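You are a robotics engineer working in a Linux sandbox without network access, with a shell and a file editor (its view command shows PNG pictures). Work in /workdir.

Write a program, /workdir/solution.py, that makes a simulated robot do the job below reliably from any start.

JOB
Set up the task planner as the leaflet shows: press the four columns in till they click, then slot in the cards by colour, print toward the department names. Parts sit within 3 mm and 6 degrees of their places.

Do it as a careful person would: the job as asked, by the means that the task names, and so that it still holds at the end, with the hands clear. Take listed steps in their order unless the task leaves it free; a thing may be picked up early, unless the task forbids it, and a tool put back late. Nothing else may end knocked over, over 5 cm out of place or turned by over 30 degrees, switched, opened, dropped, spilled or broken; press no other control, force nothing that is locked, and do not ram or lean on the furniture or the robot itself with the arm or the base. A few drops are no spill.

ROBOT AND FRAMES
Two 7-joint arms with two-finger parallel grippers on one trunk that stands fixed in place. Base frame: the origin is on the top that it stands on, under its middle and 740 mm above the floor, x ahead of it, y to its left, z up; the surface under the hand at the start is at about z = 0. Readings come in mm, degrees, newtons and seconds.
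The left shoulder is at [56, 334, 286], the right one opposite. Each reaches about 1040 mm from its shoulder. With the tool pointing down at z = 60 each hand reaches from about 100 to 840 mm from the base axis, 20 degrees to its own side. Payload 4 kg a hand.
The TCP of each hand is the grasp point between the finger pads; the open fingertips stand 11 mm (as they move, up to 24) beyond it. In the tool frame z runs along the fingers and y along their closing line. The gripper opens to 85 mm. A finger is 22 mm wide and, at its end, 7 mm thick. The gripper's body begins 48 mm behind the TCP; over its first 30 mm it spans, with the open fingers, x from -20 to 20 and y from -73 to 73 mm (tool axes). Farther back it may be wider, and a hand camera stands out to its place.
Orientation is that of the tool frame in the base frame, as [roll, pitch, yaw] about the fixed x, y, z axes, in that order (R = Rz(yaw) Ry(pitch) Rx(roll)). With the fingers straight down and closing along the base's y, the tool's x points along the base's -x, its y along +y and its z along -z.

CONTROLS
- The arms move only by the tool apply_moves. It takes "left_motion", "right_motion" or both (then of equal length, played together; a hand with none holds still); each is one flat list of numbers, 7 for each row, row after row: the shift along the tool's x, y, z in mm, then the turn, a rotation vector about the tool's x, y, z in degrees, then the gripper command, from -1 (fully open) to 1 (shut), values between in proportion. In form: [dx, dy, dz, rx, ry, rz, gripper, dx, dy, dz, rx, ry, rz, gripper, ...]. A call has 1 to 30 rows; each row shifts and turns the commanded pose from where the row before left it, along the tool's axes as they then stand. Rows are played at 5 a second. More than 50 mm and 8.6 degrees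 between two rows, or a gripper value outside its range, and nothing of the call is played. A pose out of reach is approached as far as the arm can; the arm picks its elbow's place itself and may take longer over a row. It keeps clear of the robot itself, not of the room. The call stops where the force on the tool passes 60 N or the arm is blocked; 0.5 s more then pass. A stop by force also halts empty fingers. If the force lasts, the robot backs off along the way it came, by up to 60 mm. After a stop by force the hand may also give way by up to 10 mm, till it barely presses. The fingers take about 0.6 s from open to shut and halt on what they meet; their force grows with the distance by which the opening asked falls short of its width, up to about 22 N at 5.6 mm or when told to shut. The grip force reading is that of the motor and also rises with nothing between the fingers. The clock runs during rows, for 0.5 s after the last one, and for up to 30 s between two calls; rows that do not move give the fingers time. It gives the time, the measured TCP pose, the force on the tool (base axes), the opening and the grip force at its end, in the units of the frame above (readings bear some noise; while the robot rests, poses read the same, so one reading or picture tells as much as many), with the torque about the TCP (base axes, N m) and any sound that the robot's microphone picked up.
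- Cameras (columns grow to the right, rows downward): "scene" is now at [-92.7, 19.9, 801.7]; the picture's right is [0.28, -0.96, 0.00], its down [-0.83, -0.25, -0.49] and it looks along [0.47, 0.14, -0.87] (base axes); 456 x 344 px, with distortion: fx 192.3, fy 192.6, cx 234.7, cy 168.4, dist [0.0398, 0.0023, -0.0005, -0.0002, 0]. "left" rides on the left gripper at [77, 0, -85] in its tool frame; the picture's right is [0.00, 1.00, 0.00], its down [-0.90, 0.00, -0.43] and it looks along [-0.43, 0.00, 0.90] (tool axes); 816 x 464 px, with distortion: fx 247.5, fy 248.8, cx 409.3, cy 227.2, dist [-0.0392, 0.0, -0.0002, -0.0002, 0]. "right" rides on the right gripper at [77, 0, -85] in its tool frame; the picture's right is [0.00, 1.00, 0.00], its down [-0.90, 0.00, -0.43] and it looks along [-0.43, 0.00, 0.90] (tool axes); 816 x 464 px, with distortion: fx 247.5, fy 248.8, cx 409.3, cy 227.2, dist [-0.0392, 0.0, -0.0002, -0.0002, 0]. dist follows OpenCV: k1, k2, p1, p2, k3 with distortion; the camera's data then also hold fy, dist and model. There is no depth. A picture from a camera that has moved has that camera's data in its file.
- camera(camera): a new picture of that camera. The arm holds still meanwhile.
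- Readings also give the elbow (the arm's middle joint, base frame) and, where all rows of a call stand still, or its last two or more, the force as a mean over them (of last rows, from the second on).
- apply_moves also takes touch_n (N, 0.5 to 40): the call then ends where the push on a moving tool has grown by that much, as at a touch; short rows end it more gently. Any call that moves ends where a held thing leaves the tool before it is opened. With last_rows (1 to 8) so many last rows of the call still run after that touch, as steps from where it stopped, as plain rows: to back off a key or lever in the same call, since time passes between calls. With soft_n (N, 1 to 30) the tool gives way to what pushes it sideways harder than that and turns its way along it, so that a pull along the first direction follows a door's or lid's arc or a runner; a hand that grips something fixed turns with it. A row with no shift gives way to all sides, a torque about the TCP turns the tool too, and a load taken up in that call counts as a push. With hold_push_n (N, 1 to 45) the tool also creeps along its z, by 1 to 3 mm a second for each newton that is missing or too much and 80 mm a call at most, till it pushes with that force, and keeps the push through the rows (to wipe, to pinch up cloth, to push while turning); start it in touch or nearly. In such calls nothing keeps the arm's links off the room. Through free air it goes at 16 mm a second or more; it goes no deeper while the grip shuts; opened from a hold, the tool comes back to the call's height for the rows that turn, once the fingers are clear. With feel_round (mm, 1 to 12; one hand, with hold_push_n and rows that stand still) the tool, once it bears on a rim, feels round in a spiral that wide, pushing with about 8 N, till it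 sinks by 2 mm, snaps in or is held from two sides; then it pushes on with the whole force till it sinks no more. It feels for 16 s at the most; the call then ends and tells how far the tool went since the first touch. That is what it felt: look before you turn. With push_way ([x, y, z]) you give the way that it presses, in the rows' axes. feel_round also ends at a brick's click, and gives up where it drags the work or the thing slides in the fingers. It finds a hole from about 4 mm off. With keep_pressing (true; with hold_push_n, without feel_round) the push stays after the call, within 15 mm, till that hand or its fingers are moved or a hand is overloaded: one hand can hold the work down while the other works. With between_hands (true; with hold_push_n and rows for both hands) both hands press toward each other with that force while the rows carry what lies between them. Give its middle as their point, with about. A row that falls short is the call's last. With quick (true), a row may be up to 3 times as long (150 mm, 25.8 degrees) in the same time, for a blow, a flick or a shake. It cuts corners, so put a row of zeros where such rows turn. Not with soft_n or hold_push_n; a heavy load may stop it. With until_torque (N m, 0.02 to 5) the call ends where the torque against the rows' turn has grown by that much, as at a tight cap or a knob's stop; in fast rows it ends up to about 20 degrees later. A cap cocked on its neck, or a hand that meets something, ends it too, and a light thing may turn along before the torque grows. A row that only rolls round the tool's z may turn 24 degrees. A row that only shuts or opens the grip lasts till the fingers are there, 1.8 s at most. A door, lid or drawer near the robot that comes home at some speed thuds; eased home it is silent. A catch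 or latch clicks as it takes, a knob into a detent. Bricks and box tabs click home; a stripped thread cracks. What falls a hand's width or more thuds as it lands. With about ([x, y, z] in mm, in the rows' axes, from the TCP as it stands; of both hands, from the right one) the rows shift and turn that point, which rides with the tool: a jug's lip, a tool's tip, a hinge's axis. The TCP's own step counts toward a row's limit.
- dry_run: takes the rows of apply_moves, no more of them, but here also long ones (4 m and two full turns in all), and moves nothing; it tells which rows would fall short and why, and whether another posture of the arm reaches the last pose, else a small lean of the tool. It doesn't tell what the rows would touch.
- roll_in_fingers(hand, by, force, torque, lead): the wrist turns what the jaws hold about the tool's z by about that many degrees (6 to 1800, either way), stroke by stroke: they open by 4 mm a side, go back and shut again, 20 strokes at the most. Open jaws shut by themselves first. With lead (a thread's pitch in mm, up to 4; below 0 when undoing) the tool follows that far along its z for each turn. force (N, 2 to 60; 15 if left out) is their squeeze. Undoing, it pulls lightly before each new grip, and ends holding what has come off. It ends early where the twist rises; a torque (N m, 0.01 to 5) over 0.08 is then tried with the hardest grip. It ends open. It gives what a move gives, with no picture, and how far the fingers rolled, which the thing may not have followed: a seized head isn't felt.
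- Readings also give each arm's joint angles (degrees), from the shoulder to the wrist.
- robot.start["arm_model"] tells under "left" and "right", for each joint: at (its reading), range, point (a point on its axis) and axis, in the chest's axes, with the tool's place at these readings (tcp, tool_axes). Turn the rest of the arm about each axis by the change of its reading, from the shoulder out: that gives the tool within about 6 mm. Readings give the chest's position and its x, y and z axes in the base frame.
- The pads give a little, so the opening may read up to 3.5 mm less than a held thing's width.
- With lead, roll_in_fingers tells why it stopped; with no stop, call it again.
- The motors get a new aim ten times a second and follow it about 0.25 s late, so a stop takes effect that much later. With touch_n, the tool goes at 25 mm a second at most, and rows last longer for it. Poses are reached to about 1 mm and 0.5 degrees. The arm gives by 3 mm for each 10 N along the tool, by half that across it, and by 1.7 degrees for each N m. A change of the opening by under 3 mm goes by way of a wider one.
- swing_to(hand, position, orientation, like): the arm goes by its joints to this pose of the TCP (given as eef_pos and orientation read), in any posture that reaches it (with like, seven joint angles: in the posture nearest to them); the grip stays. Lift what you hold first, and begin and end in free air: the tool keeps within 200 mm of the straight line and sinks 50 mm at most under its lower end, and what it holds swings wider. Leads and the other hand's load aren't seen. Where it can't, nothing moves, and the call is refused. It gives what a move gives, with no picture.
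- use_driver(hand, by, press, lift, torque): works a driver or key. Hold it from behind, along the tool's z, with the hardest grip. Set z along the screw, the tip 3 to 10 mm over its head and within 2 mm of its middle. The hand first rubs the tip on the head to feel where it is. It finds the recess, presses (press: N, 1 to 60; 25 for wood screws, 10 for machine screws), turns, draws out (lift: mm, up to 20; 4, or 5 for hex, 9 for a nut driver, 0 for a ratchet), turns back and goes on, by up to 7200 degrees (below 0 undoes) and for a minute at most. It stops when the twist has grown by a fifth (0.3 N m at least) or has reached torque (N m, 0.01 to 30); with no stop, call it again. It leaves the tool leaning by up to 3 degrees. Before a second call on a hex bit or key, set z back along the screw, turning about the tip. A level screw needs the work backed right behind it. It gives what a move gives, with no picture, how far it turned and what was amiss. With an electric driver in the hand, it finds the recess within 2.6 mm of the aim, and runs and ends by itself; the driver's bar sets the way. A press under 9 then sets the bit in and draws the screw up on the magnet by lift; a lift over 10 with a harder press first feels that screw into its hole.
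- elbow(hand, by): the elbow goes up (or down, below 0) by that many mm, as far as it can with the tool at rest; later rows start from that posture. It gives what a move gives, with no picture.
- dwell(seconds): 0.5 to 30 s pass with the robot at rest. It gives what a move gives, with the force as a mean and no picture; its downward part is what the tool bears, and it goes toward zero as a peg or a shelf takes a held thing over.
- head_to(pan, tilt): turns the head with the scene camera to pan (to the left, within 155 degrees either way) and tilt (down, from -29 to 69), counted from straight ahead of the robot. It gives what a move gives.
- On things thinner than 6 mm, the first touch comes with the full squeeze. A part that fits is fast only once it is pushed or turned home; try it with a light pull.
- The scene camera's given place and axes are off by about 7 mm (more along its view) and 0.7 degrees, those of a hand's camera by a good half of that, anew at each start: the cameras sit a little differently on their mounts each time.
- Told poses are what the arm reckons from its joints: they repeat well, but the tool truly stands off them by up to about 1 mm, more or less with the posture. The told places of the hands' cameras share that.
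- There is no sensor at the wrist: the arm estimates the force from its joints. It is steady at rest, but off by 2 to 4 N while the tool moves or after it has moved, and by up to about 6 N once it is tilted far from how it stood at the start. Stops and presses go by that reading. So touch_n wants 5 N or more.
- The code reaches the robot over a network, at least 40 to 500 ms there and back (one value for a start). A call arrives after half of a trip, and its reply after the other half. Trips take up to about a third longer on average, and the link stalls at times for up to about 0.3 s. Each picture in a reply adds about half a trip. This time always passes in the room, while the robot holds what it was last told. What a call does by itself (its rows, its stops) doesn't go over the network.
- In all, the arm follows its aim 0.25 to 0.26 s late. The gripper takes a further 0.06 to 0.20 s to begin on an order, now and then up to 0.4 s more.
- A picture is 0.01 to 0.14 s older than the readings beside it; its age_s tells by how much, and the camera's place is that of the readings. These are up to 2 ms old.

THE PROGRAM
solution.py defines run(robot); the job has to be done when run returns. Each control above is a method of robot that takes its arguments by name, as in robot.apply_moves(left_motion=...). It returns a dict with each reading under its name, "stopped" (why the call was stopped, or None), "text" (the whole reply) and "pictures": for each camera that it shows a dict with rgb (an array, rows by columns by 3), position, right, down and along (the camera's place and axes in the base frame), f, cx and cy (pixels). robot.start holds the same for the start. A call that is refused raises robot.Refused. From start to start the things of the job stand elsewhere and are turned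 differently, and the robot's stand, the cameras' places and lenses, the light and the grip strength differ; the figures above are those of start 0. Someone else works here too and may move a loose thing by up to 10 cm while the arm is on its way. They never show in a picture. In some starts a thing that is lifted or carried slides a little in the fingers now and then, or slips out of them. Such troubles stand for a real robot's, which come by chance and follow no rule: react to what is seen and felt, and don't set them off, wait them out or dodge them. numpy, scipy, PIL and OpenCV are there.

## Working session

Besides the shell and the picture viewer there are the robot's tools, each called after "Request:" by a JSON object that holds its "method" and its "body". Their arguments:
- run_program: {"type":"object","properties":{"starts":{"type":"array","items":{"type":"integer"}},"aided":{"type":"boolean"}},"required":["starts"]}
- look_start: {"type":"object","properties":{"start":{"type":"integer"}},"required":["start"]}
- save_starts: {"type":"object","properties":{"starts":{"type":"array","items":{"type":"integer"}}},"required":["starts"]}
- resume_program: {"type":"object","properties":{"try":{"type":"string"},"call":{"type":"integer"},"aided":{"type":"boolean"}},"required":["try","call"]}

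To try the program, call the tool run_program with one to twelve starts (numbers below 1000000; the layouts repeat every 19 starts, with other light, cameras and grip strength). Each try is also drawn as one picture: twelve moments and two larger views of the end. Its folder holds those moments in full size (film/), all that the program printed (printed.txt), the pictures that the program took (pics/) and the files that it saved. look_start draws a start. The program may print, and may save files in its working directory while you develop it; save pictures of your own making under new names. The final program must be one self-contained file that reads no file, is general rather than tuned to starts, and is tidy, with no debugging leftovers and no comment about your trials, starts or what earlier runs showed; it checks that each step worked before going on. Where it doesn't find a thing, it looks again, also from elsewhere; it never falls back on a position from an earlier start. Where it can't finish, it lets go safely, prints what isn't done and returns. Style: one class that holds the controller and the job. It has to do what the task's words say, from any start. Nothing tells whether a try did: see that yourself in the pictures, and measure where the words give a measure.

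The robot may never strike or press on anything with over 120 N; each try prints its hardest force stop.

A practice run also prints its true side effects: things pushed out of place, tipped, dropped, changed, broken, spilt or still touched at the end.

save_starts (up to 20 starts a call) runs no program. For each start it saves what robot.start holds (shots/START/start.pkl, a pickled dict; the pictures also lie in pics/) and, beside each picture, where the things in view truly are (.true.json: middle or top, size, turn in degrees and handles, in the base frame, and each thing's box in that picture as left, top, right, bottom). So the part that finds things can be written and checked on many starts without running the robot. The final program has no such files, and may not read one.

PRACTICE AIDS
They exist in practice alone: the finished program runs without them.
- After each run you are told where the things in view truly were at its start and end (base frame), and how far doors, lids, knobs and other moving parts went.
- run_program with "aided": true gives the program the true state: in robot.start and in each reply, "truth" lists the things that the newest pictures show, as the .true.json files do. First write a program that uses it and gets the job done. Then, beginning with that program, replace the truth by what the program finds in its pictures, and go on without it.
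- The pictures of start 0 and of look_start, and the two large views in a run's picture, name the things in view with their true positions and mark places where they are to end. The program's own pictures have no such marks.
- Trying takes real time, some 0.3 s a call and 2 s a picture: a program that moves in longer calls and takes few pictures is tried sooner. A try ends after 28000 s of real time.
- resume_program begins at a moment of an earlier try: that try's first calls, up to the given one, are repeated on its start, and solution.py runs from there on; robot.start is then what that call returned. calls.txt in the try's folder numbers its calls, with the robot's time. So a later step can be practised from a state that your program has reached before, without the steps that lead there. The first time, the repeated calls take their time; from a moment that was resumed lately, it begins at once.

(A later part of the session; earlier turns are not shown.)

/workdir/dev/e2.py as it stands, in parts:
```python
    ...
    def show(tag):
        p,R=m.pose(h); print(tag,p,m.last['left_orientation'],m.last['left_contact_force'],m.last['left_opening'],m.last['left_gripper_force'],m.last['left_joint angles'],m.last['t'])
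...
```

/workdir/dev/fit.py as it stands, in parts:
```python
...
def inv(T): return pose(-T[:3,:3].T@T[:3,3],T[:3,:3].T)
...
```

```bash
cd /workdir && mkdir -p src && cat > src/a_head.py <<'E'
"""Set up the task planner: click the columns into the base, then slot in the cards.

The left arm does the work and finds everything with its own camera. Lengths are in mm and
angles in degrees. A pose is a 4 x 4 matrix; a box is [x0, x1, y0, y1, z0, z1].

Frames of the things:
  base     on the table under the middle of the pockets, x along the names, y away from them
  column   in the middle of its foot, y toward the high end
  card     in the middle of its top edge, print toward -y
  leaflet  in the middle of its lower edge, y up the sheet, z out of the printed side
"""
from collections import Counter
from itertools import product
from types import SimpleNamespace as Record

import cv2
import numpy as np
from numpy.linalg import inv, norm
from scipy.spatial.transform import Rotation

X, Y, Z = np.eye(3)

POCKETS = (np.arange(4) - 1.5) * 72
POCKET_FLOOR = 8
SLOTS = (np.arange(4) - 1.5) * 29
TREADS = 42 + 14 * np.arange(4)
CARD_LENGTH = 58
CARD_ABOVE_TREAD = 24
CARD_TOP_IN_RACK = 65

BASE_BOXES = [[-147.4, 147.4, -92.8, 65.7, 0, 7.8], [-144.3, 144.3, -64.1, -59.5, 0, 15.5],
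              [-144.3, 144.3, 59.5, 64.1, 0, 15.5], [-144.3, -137.4, -59.5, 59.5, 0, 16],
              [137.4, 144.3, -59.5, 59.5, 0, 16]]
COLUMN_BOXES = [[-28, 28, y - 14.5, 58, 0, z] for y, z in zip(SLOTS, TREADS)]
CARD_BOXES = [[-25, 25, -1, 1, -23, 0], [-20.5, 20.5, -1, 1, -CARD_LENGTH, -23]]
RACK_BOX = [-36, 36, -17, 17, -CARD_TOP_IN_RACK, -24]
LEAFLET_BOX = [-212, 212, 0, 310, -140, 0]

# Dark patches of the leaflet (x0, x1, y0, y1) and the cards in its finished-planner picture.
LEAFLET_INK = [
    (-203, 9, 283, 302), (102, 195, 132, 143), (-202, -193, 254, 276), (-100, -88, 254, 276),
    (1, 13, 254, 276), (101, 114, 254, 276), (-201, -189, 122, 143), (-100, -88, 122, 143),
    (-193, -113, 188, 210), (-88, -10, 178, 222), (16, 89, 210, 228), (115, 187, 208, 225),
    (-189, -114, 70, 88), (-88, -15, 63, 85), (13, 90, 60, 100), (105, 194, 50, 96)]
LEAFLET_CARDS = np.array([[(18.8 + 19.8 * pocket + 1.65 * row, 77.5 - 2.15 * pocket + 8.2 * row, 0)
                           for row in range(4)] for pocket in range(4)])

# Hue and least strength of each colour in the plane of log(red / green), log(blue / green).
COLOURS = {'red': (-15, 0.25), 'yellow': (-78, 0.33), 'green': (-124, 0.2), 'blue': (137, 0.14)}

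TRAVEL_HEIGHT = 135


def pose(place=(0, 0, 0), turn=(0, 0, 0)):
    """Pose from a place and turns about the fixed x, y and z axes."""
    matrix = np.eye(4)
    matrix[:3, :3] = Rotation.from_euler('xyz', turn, degrees=True).as_matrix()
    matrix[:3, 3] = place
    return matrix


def pointing_down(place, heading, tilt=0):
    """Tool pose with the camera facing the heading and the fingers tilted toward it."""
    return pose(place, (0, 180 - tilt, heading))


def raised(frame, height):
    return pose(height * Z) @ frame


def carry(frame, points):
    return np.asarray(points, float) @ frame[:3, :3].T + frame[:3, 3]


def direction(angle):
    return np.array([np.cos(np.radians(angle)), np.sin(np.radians(angle)), 0])


def bearing(vector):
    return np.degrees(np.arctan2(vector[1], vector[0]))


def turn_between(first, second):
    return Rotation.from_matrix(first[:3, :3].T @ second[:3, :3]).as_rotvec(degrees=True)


def distance(first, second):
    return norm(first[:3, 3] - second[:3, 3])


def grown(boxes, margin):
    return np.asarray(boxes, float) + np.array([-margin, margin] * 3)


def shifted(boxes, shift):
    return (np.asarray(boxes, float) + np.repeat(shift, 2)).tolist()


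def gap(frame_a, boxes_a, frame_b, boxes_b):
    """Lower bound of the distance between two sets of boxes, below 0 where they overlap."""
    frame = inv(frame_a) @ frame_b
    turn = frame[:3, :3]
    axes = np.vstack([np.eye(3), turn.T, np.cross(np.eye(3)[:, None], turn.T).reshape(9, 3)])
    axes = axes[norm(axes, axis=1) > 1e-3]
    axes /= norm(axes, axis=1, keepdims=True)
    a, b = np.reshape(boxes_a, (-1, 3, 2)), np.reshape(boxes_b, (-1, 3, 2))
    apart = abs((a.mean(2)[:, None] - carry(frame, b.mean(2))) @ axes.T)
    sizes = (np.ptp(a, axis=2) @ abs(axes).T)[:, None] + np.ptp(b, axis=2) @ abs(axes @ turn).T
    return (apart - sizes / 2).max(2).min()


def blocked(eye, points, boxes):
    """Tell for each point whether one of the boxes lies between it and the eye."""
    rays = np.where(points == eye, 1e-9, points - eye)
    low, high = (np.reshape(boxes, (-1, 1, 3, 2)).transpose(3, 0, 1, 2) - eye) / rays
    enter, leave = np.minimum(low, high).max(2), np.maximum(low, high).min(2)
    return ((enter < leave) & (leave > 0) & (enter < 1)).any(0)


def sample(image, pixels):
    spots = pixels.clip(-9, 9999).astype(np.float32).reshape(len(pixels), -1, 2)
    return cv2.remap(image, spots, None, cv2.INTER_CUBIC).reshape(pixels.shape[:-1])


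def solve(errors, guess, spread, scale):
    """Robust least squares for values that are expected within their spread of zero."""
    prior = 1 / np.square(spread)
    for _ in range(4):
        error = errors(guess)
        slope = np.array([errors(guess + 1e-3 * step) - error for step in np.eye(len(guess))]) * 1e3
        weighted = slope / (1 + (error / scale) ** 2)
        guess = guess - np.linalg.solve(weighted @ slope.T + np.diag(prior),
                                        weighted @ error + prior * guess)
    return guess


def fingertip(opening):
    return 24 - 13 * (max(opening, 0) / 85) ** 2.5


def hand_boxes(opening):
    """Hull of the hand in the tool frame: wrist, body and camera first, then the fingers."""
    half, tip = opening / 2, fingertip(opening)
    link, body = min(half + 46, 74), max(half + 32, 68)
    boxes = [[-55, 55, -50, 50, -330, -150], [-40, 40, -63, 63, -150, -76],
             [-60, 105, -49, 49, -126, -73], [-21, 21, -body, body, -95, tip - 71],
             [-21, 21, -link, link, tip - 71, tip - 57]]
    for side, (x, thickness, top, end) in product(
            (-1, 1), ((15, 32, 57, 42), (11.5, 12.3, 42, 6), (11, 7, 6, 0))):
        boxes.append([-x, x, *sorted((side * half, side * (half + thickness))),
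                      tip - top, tip - end])
    return boxes


def edge(start, end, count, bright=0, facing=0, outline=0):
    """Points along an edge, each with its direction, brighter side and side it shows from.

    An edge with outline 1 or -1 counts only where the background lies on its bright or dark side.
    """
    along = np.subtract(end, start) / norm(np.subtract(end, start))
    traits = np.r_[along, np.zeros(3) + bright, np.zeros(3) + facing, outline]
    return np.c_[np.linspace(start, end, count + 2)[1:-1], np.tile(traits, (count, 1))]


def base_edges():
    edges = [edge((-144.2, -90, 9.5), (144.2, -90, 9.5), 50, Y),
             edge((-144.2, -65.6, 9.5), (144.2, -65.6, 9.5), 50, -Y),
             edge((-144.3, -64.1, 15.5), (144.3, -64.1, 15.5), 40, -Y, Y),
             edge((-144.3, 64.1, 15.5), (144.3, 64.1, 15.5), 50, Y, -Y, 1),
             edge((-147.4, -92.8, 9.9), (147.4, -92.8, 9.9), 40, -Y, Y, 1),
             edge((-147.4, 65.7, 9.9), (147.4, 65.7, 9.9), 40, Y, -Y, 1)]
    for s in (-1, 1):
        edges += [edge((s * 144.2, -90, 9.5), (s * 144.2, -65.6, 9.5), 8, -s * X),
                  edge((s * 144.3, -59.5, 16), (s * 144.3, 59.5, 16), 25, s * X, -s * X, 1),
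                  edge((s * 147.4, -92.8, 9.9), (s * 147.4, 65.7, 9.9), 30, s * X, -s * X, 1)]
        for x in POCKETS:
            edges += [edge((x + s * 29.35, -59.5, 16), (x + s * 29.35, 59.5, 16), 20, s * X, -s * X),
                      edge((x - 29.35, s * 59.5, 15.5), (x + 29.35, s * 59.5, 15.5), 10, s * Y, -s * Y)]
    return np.vstack(edges)


def column_edges():
    edges = [edge((-28, 58, TREADS[3]), (28, 58, TREADS[3]), 12, -Y, Y)]
    for y, z in zip(SLOTS, TREADS):
        edges.append(edge((-28, y - 14.5, z), (28, y - 14.5, z), 12, Y, -Y))
        for s in (-1, 1):
            side = (s * 28, y - 14.5, z), (s * 28, y + 14.5, z)
            edges += [edge(*side, 6, -s * X, s * X), edge(*side, 6, 0, -s * X),
                      edge((-20, y + s * 1.85, z - 0.7), (20, y + s * 1.85, z - 0.7), 12, s * Y),
                      edge((s * 20.7, y - 0.3, z - 0.7), (s * 20.7, y + 0.3, z - 0.7), 2, s * X)]
    for s in (-1, 1):
        edges += [edge((s * 28, -58, 0), (s * 28, 58, 0), 12, 0, s * X),
                  edge((-28, s * 58, 0), (28, s * 58, 0), 8, 0, s * Y)]
    return np.vstack(edges)


def card_edges():
    edges = []
    for s in (-1, 1):
        edges += [edge((-24, s, 0), (24, s, 0), 12, -s * Y - Z, 0, -1),
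                  edge((s * 25, -0.3, 0), (s * 25, 0.3, 0), 2, -s * X - Z, 0, -1)]
        edges += [edge((s * 25, t, 0), (s * 25, t, -19), 6, -s * X - t * Y, 0, -1) for t in (-1, 1)]
    return np.vstack(edges)


CAMERA_MOUNT = pose((77, 0, -84.4), (-25.5, 0, 90))
E
cat > src/b_see.py <<'E'


class PlannerJob:
    """Controller of the left arm, and the job that it does."""

    def __init__(self, robot):
        self.robot = robot
        self.reading = robot.start
        self.mount = CAMERA_MOUNT
        self.offsets = []
        self.aim = self.tool()
        self.opening = 85
        self.sounds = []

        arm = robot.start['arm_model']['left']
        points = np.array(arm['point']) @ robot.start['chest axes'] + robot.start['chest position']
        self.shoulder = np.r_[points[0, :2], points[1, 2]]
        self.links = norm(np.diff([*points[1::2], self.aim[:3, 3]], axis=0), axis=1)
        self.limits = np.array(arm['range'])[:, 1]
        self.fixtures = [Record(pose=pose(self.shoulder, (0, 0, angle)),
                                boxes=[[-48, 48, -20, 20, -300, 50]]) for angle in (0, 45, 90, 135)]

        self.planner = None
        self.leaflet = None
        self.columns = []
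        self.cards = []
        self.pattern = {}
        self.filled = []
        self.slotted = []
        self.load = None

    def things(self):
        """Everything whose place is known and that is not in the hand."""
        found = [self.planner, self.leaflet, *self.columns, *self.cards, *self.fixtures]
        return [thing for thing in found if thing and thing is not self.load]

    # ---------------------------------------------------------------- pictures

    def look(self):
        """Take a picture; return it undistorted, as a grey image and one image for each colour."""
        picture = self.robot.camera(camera='left')['pictures']['left']
        lens = np.array([[picture['f'], 0, picture['cx']], [0, picture['fy'], picture['cy']],
                         [0, 0, 1]])
        height, width = picture['rgb'].shape[:2]
        source = cv2.initUndistortRectifyMap(lens, np.array(picture['dist']), None, lens,
                                             (width, height), cv2.CV_32FC2)[0]
        rgb = cv2.remap(picture['rgb'].astype(np.float32), source, None, cv2.INTER_CUBIC)
        rgb = cv2.GaussianBlur(rgb, (0, 0), 0.6).clip(0) + 4
        grey = rgb.mean(2)
        chroma = np.log(rgb[..., ::2] / rgb[..., 1:2])
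        neutral = (grey >= np.percentile(grey, 60)) & (abs(chroma).max(2) < 0.25)
        chroma -= np.median(chroma[neutral], axis=0)
        images = {'grey': grey}
        for colour, (hue, least) in COLOURS.items():
            tint = chroma @ direction(hue)[:2] - 1.5 * abs(chroma @ direction(hue + 90)[:2]) - least
            images[colour] = (60 * tint.clip(-0.3, 0.5)).astype(np.float32)

        columns, rows = np.meshgrid(np.arange(0.5, width, 2), np.arange(0.5, height, 2))
        far = carry(self.mount, 300 * np.c_[columns.flat, rows.flat, np.ones(rows.size)] @ inv(lens).T)
        covered = blocked(self.mount[:3, 3], far,
                          grown(hand_boxes(self.reading['left_opening'])[3:], 3))
        free = cv2.resize(np.float32(~covered).reshape(rows.shape), (width, height))
        free *= ((source > 3) & (source < (width - 4, height - 4))).all(2)

        camera = pose(picture['position'])
        camera[:3, :3] = Rotation.from_matrix(
            np.c_[picture['right'], picture['down'], picture['along']]).as_matrix()
        tool = camera @ inv(CAMERA_MOUNT)
        before = self.offset()
        self.offsets.append(tool[:3, 3] - self.reading['left_eef_pos'])
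        self.aim = pose(self.offset() - before) @ self.aim
        return Record(images=images, free=free, lens=lens, tool=tool)

    def eye(self, view, frame):
        return (inv(frame) @ view.tool @ self.mount)[:3, 3]

    def projection(self, view, frame):
        return view.lens @ (inv(view.tool @ self.mount) @ frame)[:3]

    def pixels(self, view, frame, points):
        scaled = carry(self.projection(view, frame), points)
        return scaled[..., :2] / np.maximum(scaled[..., 2:], 1e-3)

    def visible(self, view, thing, points):
        seen = sample(view.free, self.pixels(view, thing.pose, points)) > 0.95
        others = [other for other in self.things() + [self.load] if other and other is not thing]
        for other in [thing] + others:
            seen &= ~blocked(self.eye(view, other.pose), carry(inv(other.pose) @ thing.pose, points),
                             grown(other.boxes, -0.8))
        return seen

    def rectify(self, view, image, frame, area, cell):
        """Lay an image on the xy plane of a frame; return it and how well each cell is seen."""
        xs, ys = np.arange(*area[:2], cell), np.arange(*area[2:], cell)[:, None]
        warp = self.projection(view, frame)[:, [0, 1, 3]] @ [[cell, 0, area[0]], [0, cell, area[2]],
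                                                             [0, 0, 1]]
        flat, free = (cv2.warpPerspective(layer, warp, (xs.size, ys.size), flags=cv2.WARP_INVERSE_MAP
                                          | cv2.INTER_LINEAR) for layer in (image, view.free))
        ahead = warp[2, 0] * np.arange(xs.size) + warp[2, 1] * np.arange(ys.size)[:, None] + warp[2, 2]
        x, y, z = self.eye(view, frame)
        steep = max(z, 0) ** 2 / ((xs - x) ** 2 + (ys - y) ** 2 + z ** 2)
        return flat, (free > 0.95) * (ahead > 0) * steep ** 3

    def find_print(self, views, frames, patches, reach, cell):
        """Find a pattern of (x0, x1, y0, y1, brightness) patches in the plane of one of the frames."""
        x0, x1, y0, y1 = patches[0][:4]
        xs, ys = np.arange(x0, x1, cell), np.arange(y0, y1, cell)[:, None]
        template = np.zeros((ys.size, xs.size), np.float32)
        for left, right, low, high, brightness in patches:
            share = ((np.minimum(xs - left, right - xs) / cell + 0.5).clip(0, 1)
                     * (np.minimum(ys - low, high - ys) / cell + 0.5).clip(0, 1))
            template += (share * (brightness - template)) if template.any() else brightness
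        images = [cv2.GaussianBlur(view.images['grey'], (0, 0), cell / 3) for view in views]
        area = (x0 - reach[0], x1 + reach[0], y0 - reach[1], y1 + reach[1])
        best = (-1, None)
        for frame in frames:
            flats, weights = map(np.array, zip(*(self.rectify(view, image, frame, area, cell)
                                                 for view, image in zip(views, images))))
            usual = (flats * weights).sum() / (weights.sum() + 1e-9)
            mosaic = ((flats * weights).sum(0) + 1e-3 * usual) / (weights.sum(0) + 1e-3)
            mosaic[::2, ::2] += 10
            scores = cv2.matchTemplate(mosaic.astype(np.float32), template, cv2.TM_CCOEFF_NORMED)
            _, score, _, spot = cv2.minMaxLoc(scores)
            if score > best[0]:
                best = score, frame @ pose([*(np.multiply(spot, cell) - reach), 0])
        return best

    def match_edges(self, view, thing, reach):
        """Look for the edges of a thing within reach pixels of where they are expected."""
        points, _, bright, facing, outline = np.split(thing.edges, [3, 6, 9, 12], axis=1)
        eye = self.eye(view, thing.pose)
        shows = ((eye - points) * facing).sum(1) >= 0.12 * norm(eye - points, axis=1) * facing.any(1)
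        beyond = eye + 3 * (points + 0.5 * outline * bright + 0.05 * Z - eye)
        shows &= ~(outline.any(1) & blocked(eye, beyond, thing.boxes))
        points, along, bright = np.split(thing.edges[shows & self.visible(view, thing, points), :9],
                                         3, axis=1)
        spots = self.pixels(view, thing.pose, points)
        if not len(spots):
            return Record(view=view, points=points, spots=spots, normals=spots, tried=0)
        tangents = self.pixels(view, thing.pose, points + along) - spots
        tangents /= norm(tangents, axis=1, keepdims=True) + 1e-9
        normals = tangents[:, ::-1] * (-1, 1)
        signs = np.sign(((self.pixels(view, thing.pose, points + bright) - spots) * normals).sum(1))
        steps = np.arange(-reach - 1, reach + 1.1, 0.5)
        lines = spots[:, None] + steps[:, None] * normals[:, None]
        profile = np.mean([sample(view.images[thing.colour], lines + side * tangents[:, None])
                           for side in (-1.5, -0.5, 0.5, 1.5)], axis=0)
        slope = profile[:, 2:] - profile[:, :-2]
        slope = np.where(bright.any(1, keepdims=True), slope * signs[:, None], abs(slope))
        before, here, after, steps = slope[:, :-2], slope[:, 1:-1], slope[:, 2:], steps[2:-2]
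        merit = here * ((here > before) & (here >= after)) * (1 - 0.5 * (steps / reach) ** 2)
        found = merit.max(1) > 1.5
        peak = np.flatnonzero(found), merit.argmax(1)[found]
        places = steps[peak[1]] + 0.25 * (before - after)[peak] / (before - 2 * here + after)[peak]
        return Record(view=view, points=points[found], tried=len(points),
                      spots=spots[found] + places[:, None] * normals[found],
                      normals=normals[found] * np.minimum(here[peak] / 8, 1)[:, None])

    def misfit(self, matches, frame):
        return np.concatenate([((self.pixels(match.view, frame, match.points) - match.spots)
                                * match.normals).sum(1) for match in matches])

    def fit(self, thing, views, spread, reaches=(4, 3, 2, 1.5)):
        """Move a thing onto its edges in the views; return the share of its edges that agree."""
        start, change = thing.pose, np.zeros(6)
        for reach in reaches:
            matches = [self.match_edges(view, thing, reach) for view in views]
            change = solve(lambda x: self.misfit(matches, start @ pose(x[:3], x[3:])),
                           change, spread, max(0.3, reach / 6))
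            thing.pose = start @ pose(change[:3], change[3:])
        agreeing = (abs(self.misfit(matches, thing.pose)) < 0.6).sum()
        return agreeing / max(sum(match.tried for match in matches), len(thing.edges) / 8)

    # ---------------------------------------------------------------- finding things

    def find_base(self, views):
        """Find the empty base by its white name strip beside the dark pockets."""
        patches = [(-160, 160, -105, 80, 1), (-147, 147, -93, 66, 0.3), (-144, 144, -90, -66, 1.1)]
        middle = np.mean([view.tool[:3, 3] for view in views], axis=0) * (1, 1, 0) + 10 * Z
        _, frame = self.find_print(views, [pose(middle, (0, 0, yaw)) for yaw in range(0, 360, 10)],
                                   patches, (600, 600), 6)
        _, frame = self.find_print(views, [frame @ pose(turn=(0, 0, yaw)) for yaw in range(-8, 9, 2)],
                                   patches, (21, 21), 3)
        self.planner = Record(pose=raised(frame, -10), boxes=list(BASE_BOXES), edges=base_edges(),
                              colour='grey')
        nearest = min(views, key=lambda view: distance(view.tool, frame))
        if self.fit(self.planner, [nearest], (8, 8, 5, 0.5, 0.5, 3), (8, 5, 3, 2)) < 0.5:
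            self.planner = None
        return self.planner is not None

    def calibrate(self, views):
        """Find how the camera truly sits on the hand from views of the base from all sides."""
        base, start, matches = self.planner, self.planner.pose, []
        for view in views:
            base.pose = start
            if self.fit(base, [view], (8, 8, 5, 0.5, 0.5, 2), (12, 8, 5, 3, 2)) > 0.5:
                matches.append(self.match_edges(view, base, 2))

        def errors(x):
            self.mount = CAMERA_MOUNT @ pose(x[:3], x[3:6])
            base.pose = pose((*start[:2, 3] + x[6:8], 0), (0, 0, bearing(start[:, 0]) + x[8]))
            return self.misfit(matches, base.pose)

        if len(matches) < 4:
            return False
        values = np.zeros(9)
        for scale in (10, 2, 0.5, 0.3):
            values = solve(errors, values, (4, 4, 4, 0.5, 0.5, 0.5, 20, 20, 10), scale)
            errors(values)
            if scale < 1:
                matches = [self.match_edges(match.view, base, 1.5) for match in matches]
        return self.fit(base, views, (1, 1, 0.1, 0.01, 0.01, 0.5), (1.5,)) > 0.6

    def find_leaflet(self, views):
        """Find the leaning leaflet by the layout of its pictures."""
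        patches = [(-208, 208, 30, 306, 1)] + [(*patch, 0.4) for patch in LEAFLET_INK]
        sheet = pose(turn=(60, 0, -90))
        stands = [pose((x, self.planner.pose[1, 3], 0), (0, 0, yaw))
                  for x, yaw in product(range(340, 680, 20), range(-30, 31, 6))]
        views = sorted(views, key=lambda view: distance(view.tool, self.planner.pose))[:4]
        for reach, cell in (((320, 8), 8), ((20, 8), 4), ((8, 6), 2)):
            score, frame = self.find_print(views, [stand @ sheet for stand in stands], patches,
                                           reach, cell)
            stands = [frame @ inv(sheet) @ pose((x * cell, 0, 0), (0, 0, yaw * cell))
                      for x, yaw in product((-1.5, -0.75, 0, 0.75, 1.5), (-0.5, -0.25, 0, 0.25, 0.5))]
        self.leaflet = Record(pose=frame, boxes=[LEAFLET_BOX]) if score > 0.4 else None
        return self.leaflet is not None

    def read_leaflet(self, view):
        """Read the colour for each slot from the picture of the finished planner."""
        best = -np.inf
        for x, y in product(np.arange(-8, 9), repeat=2):
            points = LEAFLET_CARDS[:, :, None] + [(x + side, y, 0) for side in (-4, -2, 0, 2, 4)]
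            spots = self.pixels(view, self.leaflet.pose, points)
            tints = np.array([sample(view.images[colour], spots).clip(-6, 6).mean(2)
                              for colour in COLOURS])
            if tints.max(0).sum() > best:
                best = tints.max(0).sum()
                self.pattern = {slot: list(COLOURS)[tints[:, slot[0], slot[1]].argmax()]
                                for slot in np.ndindex(4, 4) if tints[:, slot[0], slot[1]].max() > -1}

    def spot_cards(self, views):
        """Return the upright cards that show as a coloured line at two heights in the rack."""
        area, cell, cards = (0, 700, -500, 900), 1.25, []
        for colour in COLOURS:
            votes, total = 0, 0.02
            for view in views:
                (low, seen_low), (high, seen_high) = (
                    self.rectify(view, view.images[colour], pose((CARD_TOP_IN_RACK - depth) * Z),
                                 area, cell) for depth in (17, 4))
                weight = np.minimum(seen_low, seen_high)
                votes, total = votes + weight * (np.minimum(low, high) > 0), total + weight
            lines = cv2.dilate(np.uint8(votes > 0.5 * total), np.ones((3, 3)))
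            for contour in cv2.findContours(lines, cv2.RETR_EXTERNAL, cv2.CHAIN_APPROX_SIMPLE)[0]:
                middle, (length, width), yaw = cv2.minAreaRect(contour)
                if length < width:
                    length, width, yaw = width, length, yaw + 90
                if 34 < length * cell < 62 and width * cell < 16:
                    place = *(np.multiply(middle, cell) + area[::2]), CARD_TOP_IN_RACK
                    cards.append(Record(pose=pose(place, (0, 0, yaw)), colour=colour,
                                        boxes=CARD_BOXES + [RACK_BOX], edges=card_edges()))
        return [card for card in cards if all(
            gap(card.pose, CARD_BOXES, other.pose, other.boxes) > 3
            for other in (self.planner, self.leaflet))]

    def ink(self, card, views, side):
        """Tell how strongly the brightness varies along the middle of one face of a card."""
        xs = np.arange(-20, 20.1)
        points = np.array([[(x, side, z) for x in xs] for z in (-14, -11.5, -9)])
        amounts, weights = [0], [1e-6]
        for view in views:
            eye = self.eye(view, card.pose)
            slant = side * eye[1] / norm(eye)
            if slant > 0.25 and self.visible(view, card, points[0]).all():
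                lines = np.log(sample(view.images['grey'], self.pixels(view, card.pose, points))).T
                amounts.append((lines - np.vander(xs, 3) @ np.polyfit(xs, lines, 2)).std())
                weights.append((slant / norm(eye)) ** 2 * 1e4)
        return np.average(amounts, weights=weights) if len(amounts) > 1 else np.nan

    def find_cards(self, views):
        """Find the cards in the rack and the side on which each is printed."""
        self.cards = self.spot_cards(views)
        self.cards = [card for card in self.cards
                      if self.fit(card, views, (4, 4, 0.5, 0.1, 0.1, 4)) > 0.35]
        fronts = [np.nan_to_num(self.ink(card, views, -1) - self.ink(card, views, 1))
                  * -card.pose[:3, 1] for card in self.cards]
        for card, front in zip(self.cards, fronts):
            if (front + 0.5 * np.mean(fronts, axis=0)) @ card.pose[:3, 1] > 0:
                card.pose = card.pose @ pose(turn=(0, 0, 180))

    def dark_lines(self, view):
        """Return the ends of the thin dark lines in a view, as rays from the camera."""
        grey = view.images['grey']
        around = cv2.morphologyEx(grey, cv2.MORPH_CLOSE,
                                  cv2.getStructuringElement(cv2.MORPH_ELLIPSE, (11, 11)))
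        darkness, ends = (around - grey) / (around + 6) * view.free, []
        for level in (0.2, 0.35):
            for contour in cv2.findContours(np.uint8(darkness > level), cv2.RETR_LIST,
                                            cv2.CHAIN_APPROX_NONE)[0]:
                if 20 < len(contour) < 260:
                    points = contour[:, 0] - contour.mean((0, 1))
                    _, extent, (along, _) = np.linalg.svd(points, full_matrices=False)
                    if extent[0] > 3.5 * extent[1]:
                        ends.append([(*contour.mean((0, 1)) + along * reach, 1)
                                     for reach in np.sort(points @ along)[[0, -1]]])
        return np.reshape(ends, (-1, 2, 3)) @ inv(self.projection(view, pose())[:, :3]).T

    def slot_contrast(self, view, column):
        """Tell how dark the four slots of a column look; NaN for those that the view can't show."""
        points = np.array([[[(x, y + side, z) for side in (-6, -2.4, -1.2, 0, 1.2, 2.4, 6)]
                            for x in (-16, -8, 0, 8, 16)] for y, z in zip(SLOTS, TREADS)])
        spots = self.pixels(view, column.pose, points)
        grey = sample(view.images['grey'], spots).mean(1)
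        tread = grey[:, [0, -1]].min(1)
        eye = self.eye(view, column.pose)
        corners, sight = points[:, ::4, ::6].reshape(-1, 3), eye - points[:, 2, 3]
        seen = (sample(view.free, spots[:, ::4, ::6]).min((1, 2)) > 0.95)
        seen &= ~blocked(eye, corners + 0.2 * Z, COLUMN_BOXES).reshape(4, 4).any(1)
        seen &= sight[:, 2] > 0.6 * norm(sight, axis=1)
        return np.where(seen, (tread - grey[:, 1:-1].min(1)) / (abs(tread) + 6), np.nan)

    def find_columns(self, views):
        """Find the loose columns by their four dark slots."""
        self.columns, guesses, edges = [], [], column_edges()
        for view in views:
            eye, rays = self.eye(view, pose()), self.dark_lines(view)
            rays = rays[(rays[..., 2] < -0.4).all(1)]
            for y, z in zip(SLOTS, TREADS):
                for first, last in eye + rays * (z + 4 - eye[2]) / rays[..., 2:]:
                    for flip in (0, 180) if abs(norm(last - first) - 41) < 8 else ():
                        frame = pose((first + last) / 2, (0, 0, bearing(last - first) + flip))
                        column = Record(pose=frame @ pose((0, -y, -z)), boxes=COLUMN_BOXES,
                                        edges=edges, colour='grey')
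                        contrast = self.slot_contrast(view, column)
                        if (contrast > 0.15).sum() >= 3 and not (contrast < 0.05).any():
                            contrast = np.array([self.slot_contrast(other, column) for other in views])
                            guesses.append((np.nansum(contrast.clip(0, 0.3) - 0.1), column))
        for _, column in sorted(guesses, key=lambda guess: -guess[0]):
            if all(gap(column.pose, COLUMN_BOXES, other.pose, other.boxes) > -6
                   for other in self.things()):
                near = sorted(views, key=lambda view: norm(self.eye(view, column.pose)))[:3]
                if self.fit(column, near, (6, 6, 3, 2, 2, 4), (5, 3, 2, 1.5)) > 0.55:
                    self.columns.append(column)
        return len(self.columns) + len(self.filled) == 4
E
cat > dev/off.py <<'E'
"""offline helpers"""
import pickle, numpy as np, cv2, time, glob, json, sys
from types import SimpleNamespace as NS
np.set_printoptions(suppress=True,precision=2,linewidth=200)
def load():
    g={}; exec(compile(''.join(open(f).read() for f in sorted(glob.glob('/workdir/src/[a-y]_*.py'))),'sol','exec'),g); return NS(**g)
S=load()
class Fake:
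    def __init__(s,start): s.start=start
    def camera(s,camera): return {'pictures':{'left':s.pic}}
def job(i):
    st=pickle.load(open(f'/workdir/shots/{i%19}/start.pkl','rb')); return S.PlannerJob(Fake(st))
def view(j,l):
    j.robot.pic=l['pic']; j.reading=dict(j.reading,left_opening=l['opening'],left_eef_pos=np.array(l['pos'],float),left_orientation=l['ori']); v=j.look(); v.tag=l.get('tag'); v.rgb=l['pic']['rgb']; return v
def data(i):
    d=pickle.load(open(f'/workdir/data/s{i}.pkl','rb')); j=job(i); return j,[view(j,l) for l in d['log']],d['truth']
def xyyaw(T): return np.r_[T[:3,3],S.bearing(T[:,0])]
def spy(j,name,out):
    f=getattr(j,name)
    def g(*a,**k): r=f(*a,**k); out.append(r); return r
    setattr(j,name,g)
def draw(j,v,things,sc=2,key='grey',reach=1.5):
    g=v.images[key]; g=(255*(g.clip(0,255)/255)**.6) if key=='grey' else (g*4+100).clip(0,255)
    im=cv2.cvtColor(g.astype(np.uint8),cv2.COLOR_GRAY2BGR); im[...,2]=np.where(v.free<.95,np.minimum(im[...,2].astype(int)+50,255),im[...,2])
    im=cv2.resize(im,None,fx=sc,fy=sc,interpolation=cv2.INTER_CUBIC)
    for t in things:
        m=j.match_edges(v,t,reach)
        for u in j.pixels(v,t.pose,t.edges[j.visible(v,t,t.edges[:,:3]),:3]): cv2.circle(im,tuple(np.round((u+.5)*sc-.5).astype(int).tolist()),1,(255,0,0),-1)
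        for u in j.pixels(v,t.pose,m.points): cv2.circle(im,tuple(np.round((u+.5)*sc-.5).astype(int).tolist()),1,(0,255,0),-1)
    return im[::-1,::-1].copy()
E
cat > t20.py <<'E'
import sys; sys.path.insert(0,'dev')
from off import *
sh,xs=pickle.load(open('data/basefit_cam.pkl','rb'))
for i in map(int,sys.argv[1:]) if sys.argv[1:] else range(19):
    t=time.time(); j,V,tr=data(i); sv=[v for v in V if v.tag=='survey']; q=[]; spy(j,'fit',q); pr=[]; spy(j,'find_print',pr); t1=time.time()
    ok=j.find_base(sv); b=[t for t in tr if 'base' in t['name']][0]; T=S.pose((*b['centre'][:2],0),(0,0,b['yaw']))@S.pose((0,13.5,0)); t2=time.time()
    if not ok: print(i,'no base',q,[p[0] for p in pr],xyyaw(pr[-1][1]),xyyaw(T)); continue
    near=sorted(sv,key=lambda v:S.distance(v.tool,j.planner.pose))[:2]
    ok=j.calibrate(near+[v for v in V if v.tag=='cal']); t3=time.time()
    print(i,ok,np.array(q),xyyaw(np.linalg.inv(T)@j.planner.pose),'mount',(j.mount-S.CAMERA_MOUNT@S.pose(xs[i][:3]))[:3,3],end=' ')
    ok=j.find_leaflet(sv); t4=time.time(); print('print',np.array([p[0] for p in pr]),xyyaw(pr[-1][1])+[0,0,0,90],np.diff([t,t1,t2,t3,t4]).round(1))
    if ok: j.read_leaflet(V[-1]); print('   ',' '.join(''.join(j.pattern.get((p,r),'-')[0] for p in range(4)) for r in (3,2,1,0)))
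    pickle.dump((j.mount,j.planner,j.leaflet),open(f'data/state{i}.pkl','wb'))
    if i==0: cv2.imwrite('v/a.png',draw(j,V[-2],[j.planner]))
E
python3 t20.py 0 4 10
```

```text
Traceback (most recent call last):
  File "/workdir/t20.py", line 5, in <module>
    t=time.time(); j,V,tr=data(i); sv=[v for v in V if v.tag=='survey']; q=[]; spy(j,'fit',q); pr=[]; spy(j,'find_print',pr); t1=time.time()
                          ~~~~^^^
  File "/workdir/dev/off.py", line 16, in data
    d=pickle.load(open(f'/workdir/data/s{i}.pkl','rb')); j=job(i); return j,[view(j,l) for l in d['log']],d['truth']
                                                           ~~~^^^
  File "/workdir/dev/off.py", line 12, in job
    st=pickle.load(open(f'/workdir/shots/{i%19}/start.pkl','rb')); return S.PlannerJob(Fake(st))
                                                                          ~~~~~~~~~~~~^^^^^^^^^^
  File "sol", line 217, in __init__
AttributeError: 'PlannerJob' object has no attribute 'tool'
```

```bash
cd /workdir && cat > src/c_move.py <<'E'

    # ---------------------------------------------------------------- the arm and its way

    def offset(self):
        """Mean shift from the told place of the tool to the place that its camera tells."""
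        return np.mean(self.offsets, axis=0) if self.offsets else np.zeros(3)

    def tool(self):
        return pose(self.reading['left_eef_pos'] + self.offset(), self.reading['left_orientation'])

    def tool_at(self, joints):
        """Tool pose for joint angles, by an arm model without the small sideways offsets."""
        upper = Rotation.from_euler('ZYZ', joints[:3] * (-1, 1, 1), degrees=True)
        lower = upper * Rotation.from_euler('y', joints[3], degrees=True)
        hand = lower * Rotation.from_euler('ZYZ', joints[4:] + (0, 0, 180), degrees=True)
        frame = pose(self.shoulder + self.links @ [link.apply(Z) for link in (upper, lower, hand)])
        frame[:3, :3] = hand.as_matrix()
        return frame

    def posture(self, frame):
        """Return the easiest joint angles for a tool pose and their strain, infinite if none do."""
        upper, lower, hand = self.links
        wrist = frame[:3, 3] - hand * frame[:3, 2] - self.shoulder
        bend = np.arccos(np.clip((wrist @ wrist - upper ** 2 - lower ** 2) / (2 * upper * lower), -1, 1))
        swivel = np.radians(np.arange(-80, 81, 5))
        out, side = lower * np.sin(bend) * np.array([np.cos(swivel), np.sin(swivel)])
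        reach = np.sqrt((wrist[:2] @ wrist[:2] - side ** 2).clip(0))
        arm = np.c_[np.arctan2(wrist[1], wrist[0]) - np.arctan2(side, reach),
                    np.arctan2(reach, wrist[2]) - np.arctan2(out, upper + lower * np.cos(bend)), swivel]
        elbow = Rotation.from_euler('ZYZ', arm) * Rotation.from_euler('y', bend)
        rest = (elbow.inv() * Rotation.from_matrix(frame[:3, :3] * (-1, -1, 1))).as_euler('ZYZ')
        joints = np.degrees(np.c_[arm * (-1, 1, 1), np.full(len(arm), bend), rest])
        spare = self.limits - abs(joints)
        strain = (abs(joints[:, 2] + 10) / 20 + (50 - spare[:, 6]).clip(0) / 7
                  + (8 - spare[:, 3]).clip(0) + (20 - spare[:, 5]).clip(0) / 3)
        strain[(spare < (25, 5, 5, 1.5, 15, 5, 15)).any(1) | (reach < 40) | (bend < 0.5)] = np.inf
        return joints[strain.argmin()], strain.min()

    def bodies(self, frame, opening=None):
        """Poses and boxes of the hand and what it holds, with the tool at a frame."""
        hand = frame, hand_boxes(self.reading['left_opening'] if opening is None else opening)
        return [hand, (frame @ self.load.in_hand, self.load.boxes)] if self.load else [hand]

    def clearance(self, bodies):
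        """Least distance from the bodies to the table and to the known things."""
        gaps = [self.lowest(bodies)]
        for thing, (frame, boxes) in product(self.things(), bodies):
            if distance(frame, thing.pose) < abs(np.array(thing.boxes)).max() * 1.5 + 200:
                gaps.append(gap(frame, boxes, thing.pose, thing.boxes))
        return min(gaps)

    @staticmethod
    def lowest(bodies):
        return min((frame[2, 3] + (np.reshape(boxes, (-1, 3, 2)) * frame[2, :3, None]).min(2).sum(1)).min()
                   for frame, boxes in bodies)

    def note(self, reading):
        """Keep the readings of a call, and notice when the held thing has gone."""
        self.reading = reading
        if reading.get('heard'):
            self.sounds.append(str(reading['heard']))
        if self.load and reading['left_opening'] < 0.4 * self.load.width:
            self.load = None

    def move(self, goal, step=40, rest=0, touch=None):
        """Move straight to a pose in rows of step mm; tell whether nothing stopped the hand."""
        start = self.aim
        shift, turn = goal[:3, 3] - start[:3, 3], turn_between(start, goal)
        count = int(np.ceil(max(1, norm(shift) / step, norm(turn) / min(8, step))))
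        grip = 1 - self.opening / 42.5
        rows = [[*Rotation.from_rotvec(-turn * row / count, degrees=True).apply(
            shift @ start[:3, :3] / count), *turn / count, grip] for row in range(count)]
        rows += [[0] * 6 + [grip]] * rest
        guard = {'touch_n': touch} if touch else {}
        for first in range(0, len(rows), 30):
            self.note(self.robot.apply_moves(
                left_motion=np.ravel(rows[first:first + 30]).tolist(), **guard))
            if self.reading['stopped']:
                self.aim = self.tool()
                if "row's line" in self.reading['text']:
                    share = (self.aim[:3, 3] - start[:3, 3]) @ shift / (shift @ shift + 1e-9)
                    self.aim = pose(share * shift) @ start
                return False
        self.aim = goal
        return distance(self.tool(), goal) < 5

    def settle(self, goal):
        """Move to a pose slowly and take out what the arm stays short of it."""
        self.move(goal, step=8, rest=2)
        if 0.5 < distance(self.tool(), goal) < 5:
            self.aim = pose(self.tool()[:3, 3] - goal[:3, 3]) @ goal
            self.move(goal, rest=1)
        return distance(self.tool(), goal) < 5

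    def set_fingers(self, opening):
        self.opening = opening
        self.move(self.aim, rest=3)

    def perch(self, frame, height):
        """Return the pose above a frame at which the hand and its load are at least height up."""
        return raised(frame, max(0, height - self.lowest(self.bodies(frame))))

    def swing(self, goal):
        """Go to a pose by the joints if that way stays high and clear; tell whether it did."""
        joints, strain = self.posture(goal)
        now = np.array(self.reading['left_joint angles'])
        error = self.aim[:3, 3] - self.tool_at(now)[:3, 3]
        for share in np.linspace(0, 1, 25)[1:]:
            bodies = self.bodies(pose((1 - share) * error) @ self.tool_at(now + share * (joints - now)))
            if np.isinf(strain) or self.lowest(bodies) < TRAVEL_HEIGHT - 8 or self.clearance(bodies) < 12:
                return False
        try:
            self.note(self.robot.swing_to(
                hand='left', position=(goal[:3, 3] - self.offset()).tolist(), like=joints.tolist(),
                orientation=Rotation.from_matrix(goal[:3, :3]).as_euler('xyz', degrees=True).tolist()))
        except self.robot.Refused:
            return False
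        self.aim = self.tool() if self.reading['stopped'] else goal
        return not self.reading['stopped']

    def travel(self, goal):
        """Bring the hand to a pose over the top of the work; tell whether it got there."""
        for extra, least in ((0, 0), (35, 0), (35, 260), (90, 260), (160, 300)):
            ends = []
            for frame in (self.aim, goal):
                high = self.perch(frame, TRAVEL_HEIGHT + extra)
                outward = high[:3, 3] - self.shoulder
                away = max(0, least - norm(outward[:2])) * direction(bearing(outward))
                ends.append([high, pose(away) @ high])
            for frame in ends[0]:
                if distance(frame, self.aim) > 1:
                    self.move(frame, step=25)
            if self.swing(ends[1][1]):
                return all(self.move(frame, step=25) for frame in (ends[1][0], goal)
                           if distance(frame, self.aim) > 1)
        return False

    def look_at(self, target, heading, lean=12, away=350):
        """Look at a point with the camera leaning off the vertical; return the views obtained."""
        for turn, farther in product((0, 25, -25, 50, -50), (0, 40, 90)):
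            sight = np.sin(np.radians(lean)) * direction(heading + turn) - np.cos(np.radians(lean)) * Z
            frame = (pointing_down(target - (away + farther) * sight, heading + turn, lean - 12)
                     @ pose(-CAMERA_MOUNT[:3, 3]))
            bodies = self.bodies(frame)
            if (self.posture(frame)[1] < 12 and self.clearance(bodies) > 25
                    and self.lowest(bodies) > TRAVEL_HEIGHT - 10 and self.travel(frame)):
                self.move(frame, rest=1)
                return [self.look()]
        return []

    def search(self, find, views, middle, what):
        """Try find on the views, adding views from ever farther round a point till it succeeds."""
        views = list(views)
        for count in range(14):
            if views and find(views):
                return
            angle = 137.5 * count
            views += self.look_at(middle * (1, 1, 0) + 60 * count ** 0.5 * direction(angle), angle + 180)
        raise RuntimeError(f'{what} not found')

    def park(self):
        """Draw both hands back from the leaflet and put the right one out of the way."""
        hand = pose(self.reading['right_eef_pos'], self.reading['right_orientation'])
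        shoulder = self.shoulder * (1, -1, 0)
        for angle in (bearing(hand[:3, 3] - shoulder), -55):
            turn = angle - bearing(hand[:3, 3] - shoulder)
            goal = pose(turn=(0, 0, turn)) @ hand
            goal[:3, 3] = shoulder + 310 * direction(angle) + 380 * Z
            self.note(self.robot.swing_to(
                hand='right', position=goal[:3, 3].tolist(),
                orientation=Rotation.from_matrix(goal[:3, :3]).as_euler('xyz', degrees=True).tolist(),
                like=(self.reading['right_joint angles'] + turn * np.eye(7)[0]).tolist()))
            hand = pose(self.reading['right_eef_pos'], self.reading['right_orientation'])
        self.fixtures.append(Record(pose=hand, boxes=hand_boxes(85)))
        self.move(pose((340 - self.aim[0, 3], 0, max(0, 290 - self.aim[2, 3]))) @ self.aim)
E
python3 t20.py 0 4 10
```

```text
0 True [0.92 0.92 0.73 1.   0.94 1.   1.   0.93] [ 0.16  0.39 -0.   -0.24] mount [ 0.14 -0.02  0.05] print [0.89 0.88 0.63 0.61 0.59] [500.   158.35  -5.2    0.  ] [2.6 0.9 0.4 0.8]
    rybg rrgy ybgg b-yr
4 True [0.74 0.75 0.69 0.9  0.81 0.65 0.9  0.8 ] [ 1.59  0.43 -0.01 -0.5 ] mount [ 0.14 -0.15  0.01] print [0.84 0.86 0.66 0.63 0.62] [463.71 452.09   0.     6.  ] [2.7 1.  0.2 0.5]
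    rybg rrgy ybgg b-yr
10 True [0.72 0.72 0.68 0.73 0.74 0.84 0.68 0.76] [  -0.11    0.02   -0.   -179.59] mount [ 0.4  -0.17  0.22] print [0.78 0.86 0.61 0.59 0.58] [444.22 195.99  -1.73  -5.  ] [1.8 0.6 0.2 0.5]
    rybg rrgy ybgg b-yr
```

```bash
cd /workdir && python3 - <<'E'
s=open('src/b_see.py').read()
s=s.replace("""        self.planner = Record(pose=raised(frame, -10), boxes=list(BASE_BOXES), edges=base_edges(),
                              colour='grey')
        nearest = min(views, key=lambda view: distance(view.tool, frame))
        if self.fit(self.planner, [nearest], (8, 8, 5, 0.5, 0.5, 3), (8, 5, 3, 2)) < 0.5:
            self.planner = None
        return self.planner is not None
""","""        bases = [Record(pose=frame @ pose(-10 * Z, (0, 0, flip)), boxes=list(BASE_BOXES),
                        edges=base_edges(), colour='grey') for flip in (0, 180)]
        nearest = min(views, key=lambda view: distance(view.tool, frame))
        shares = [self.fit(base, [nearest], (8, 8, 5, 0.5, 0.5, 3), (8, 5, 3, 2)) for base in bases]
        if max(shares) > max(0.6, min(shares) + 0.08):
            self.planner = bases[np.argmax(shares)]
        return self.planner is not None
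""")
s=s.replace("for reach, cell in (((320, 8), 8), ((20, 8), 4), ((8, 6), 2)):","for reach, cell in (((320, 0), 8), ((20, 0), 4), ((8, 0), 2)):")
open('src/b_see.py','w').write(s)
E
python3 t20.py
```

```text
0 True [0.92 0.8  0.92 0.73 1.   0.94 1.   1.   0.93] [ 0.16  0.39 -0.   -0.24] mount [ 0.14 -0.02  0.05] print [0.89 0.88 0.57 0.6  0.59] [494.   156.35   0.     0.  ] [2.6 1.  0.4 0.8]
    rybg rrgy ybgg b-yr
1 True [1.   0.75 1.   0.76 1.   1.   1.   1.   0.97] [ 0.88  0.76 -0.    0.57] mount [ 0.2  -0.06  0.07] print [0.9  0.91 0.6  0.61 0.59] [506.   118.74  -0.     0.  ] [2.4 1.  0.4 0.8]
    rybg rrgy ybgg b-yr
2 True [0.85 0.67 0.85 0.98 1.   0.96 1.   1.   0.95] [-0.93 -0.74  0.   -0.52] mount [0.07 0.07 0.02] print [0.9  0.87 0.58 0.6  0.59] [497.21 100.34  -0.     2.  ] [2.2 0.9 0.4 0.9]
    rybg rrgy ybgg b-yr
3 True [1.   0.78 1.   0.96 1.   1.   1.   1.   0.98] [ 1.4   0.69 -0.    0.42] mount [ 0.1  -0.04  0.05] print [0.88 0.88 0.52 0.63 0.61] [412.07 127.6   -0.    -2.  ] [2.3 0.9 0.4 0.7]
    rybg rrgy ybgg b-yr
4 no base [np.float64(0.7359550561797753), np.float64(0.6968085106382979)] [0.8408326506614685, 0.8565769791603088] [ 222.37  517.53   10.   -152.  ] [ 216.54  517.19    0.   -151.  ]
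5 True [1.   0.75 1.   0.99 1.   0.79 0.74 1.   0.99] [-0.87 -1.31 -0.   -0.38] mount [ 0.03 -0.02  0.05] print [0.84 0.89 0.59 0.61 0.59] [454.  171.6   0.    1. ] [2.6 1.  0.4 0.8]
    rybg rrgy ybgg b-yr
6 True [0.93 0.73 0.97 1.   0.98 0.99 0.99 1.   0.96] [-0.51  0.5  -0.    0.45] mount [ 0.12 -0.12  0.07] print [0.91 0.9  0.53 0.59 0.59] [511.   123.73   0.     0.  ] [2.5 0.9 0.3 0.5]
    rybg rrgy ybgg b-yr
7 True [0.69 0.93 0.92 0.81 1.   0.93 1.   1.   0.93] [ 0.69 -0.8   0.    0.16] mount [0.1  0.04 0.01] print [0.83 0.9  0.58 0.59 0.57] [500.21   4.48  -0.    -2.  ] [2.7 0.9 0.4 0.7]
    rybg rrgy ybgg b-yr
8 True [1.   0.8  1.   0.86 1.   1.   1.   1.   0.97] [ 1.3   1.25 -0.   -0.06] mount [ 0.1  -0.12  0.01] print [0.82 0.87 0.57 0.58 0.56] [506.   169.68  -0.     0.  ] [2.5 0.9 0.4 0.8]
    rybg rrgy ybgg b-yr
9 True [0.99 0.77 0.99 0.91 0.98 1.   1.   1.   0.96] [-1.47  1.15 -0.   -0.33] mount [ 0.14 -0.08  0.07] print [0.76 0.87 0.57 0.59 0.58] [477.14  56.91   0.    -2.  ] [2.5 0.9 0.4 0.8]
    rybg rrgy ybgg b-yr
10 True [0.72 0.99 0.99 1.   0.97 1.   0.99 1.   0.99] [-0.09 -0.02  0.01  0.4 ] mount [ 0.47 -0.07  0.14] print [0.78 0.86 0.61 0.59 0.58] [442.05 194.1   -0.    -5.  ] [2.4 0.9 0.3 0.6]
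    rybg rrgy ybgg b-yr
11 True [0.64 0.97 0.97 0.94 1.   0.99 1.   1.   0.97] [-0.67 -0.82  0.    0.44] mount [-0.01  0.07  0.03] print [0.8  0.9  0.53 0.58 0.57] [508.96  30.88  -0.     1.  ] [2.4 1.  0.4 0.8]
    rybg rrgy ybgg b-yr
12 True [0.71 0.98 0.98 1.   1.   1.   0.99 1.   0.98] [-1.22  0.13  0.   -0.17] mount [ 0.18 -0.05  0.04] print [0.8  0.88 0.52 0.58 0.56] [493.93   4.27   0.    -2.  ] [2.2 0.8 0.4 0.8]
    rybg rrgy ybgg b-yr
13 True [1.   0.78 1.   1.   0.99 1.   0.99 1.   0.98] [-1.46  0.36  0.   -0.14] mount [-0.06  0.53  0.03] print [0.85 0.86 0.61 0.62 0.61] [445.73 312.04  -0.     5.  ] [2.4 0.9 0.4 0.8]
    rybg rrgy ybgg b-yr
14 True [0.59 1.   1.   0.96 0.98 1.   1.   1.   0.99] [ 1.02 -0.66  0.    0.07] mount [0.13 0.07 0.07] print [0.89 0.91 0.56 0.58 0.56] [500.   131.77   0.     2.  ] [2.4 1.1 0.5 0.8]
    rybg rrgy ybgg b-yr
15 True [0.74 1.   1.   0.93 0.99 1.   0.74 1.   0.96] [ 0.87 -0.47  0.    0.4 ] mount [0.16 0.   0.09] print [0.75 0.83 0.62 0.62 0.6 ] [446.07 104.99  -0.    -2.  ] [2.3 1.  0.4 0.8]
    rybg rrgy ybgg b-yr
16 True [0.69 0.93 0.93 0.81 0.99 0.99 0.95 0.97 0.92] [-0.6   0.91 -0.    0.48] mount [ 0.08 -0.    0.05] print [0.86 0.88 0.55 0.6  0.6 ] [509.    58.35  -0.     0.  ] [2.4 0.9 0.4 0.7]
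    rybg rrgy ybgg b-yr
17 True [0.75 0.65 0.76 0.98 1.   1.   1.   1.   0.96] [ 1.1  -0.51 -0.    0.15] mount [ 0.09  0.1  -0.02] print [0.88 0.87 0.53 0.59 0.58] [494.21 151.96   0.    -5.  ] [2.2 0.8 0.3 0.6]
    rybg rrgy ybgg b-yr
18 True [0.68 0.98 0.98 0.93 0.98 0.99 1.   1.   0.95] [ 0.81  0.24 -0.   -0.03] mount [ 0.1  -0.04  0.01] print [0.91 0.9  0.61 0.61 0.59] [492.47  55.59   0.    -4.  ] [2.2 0.9 0.3 0.7]
    rybg rrgy ybgg b-yr
```

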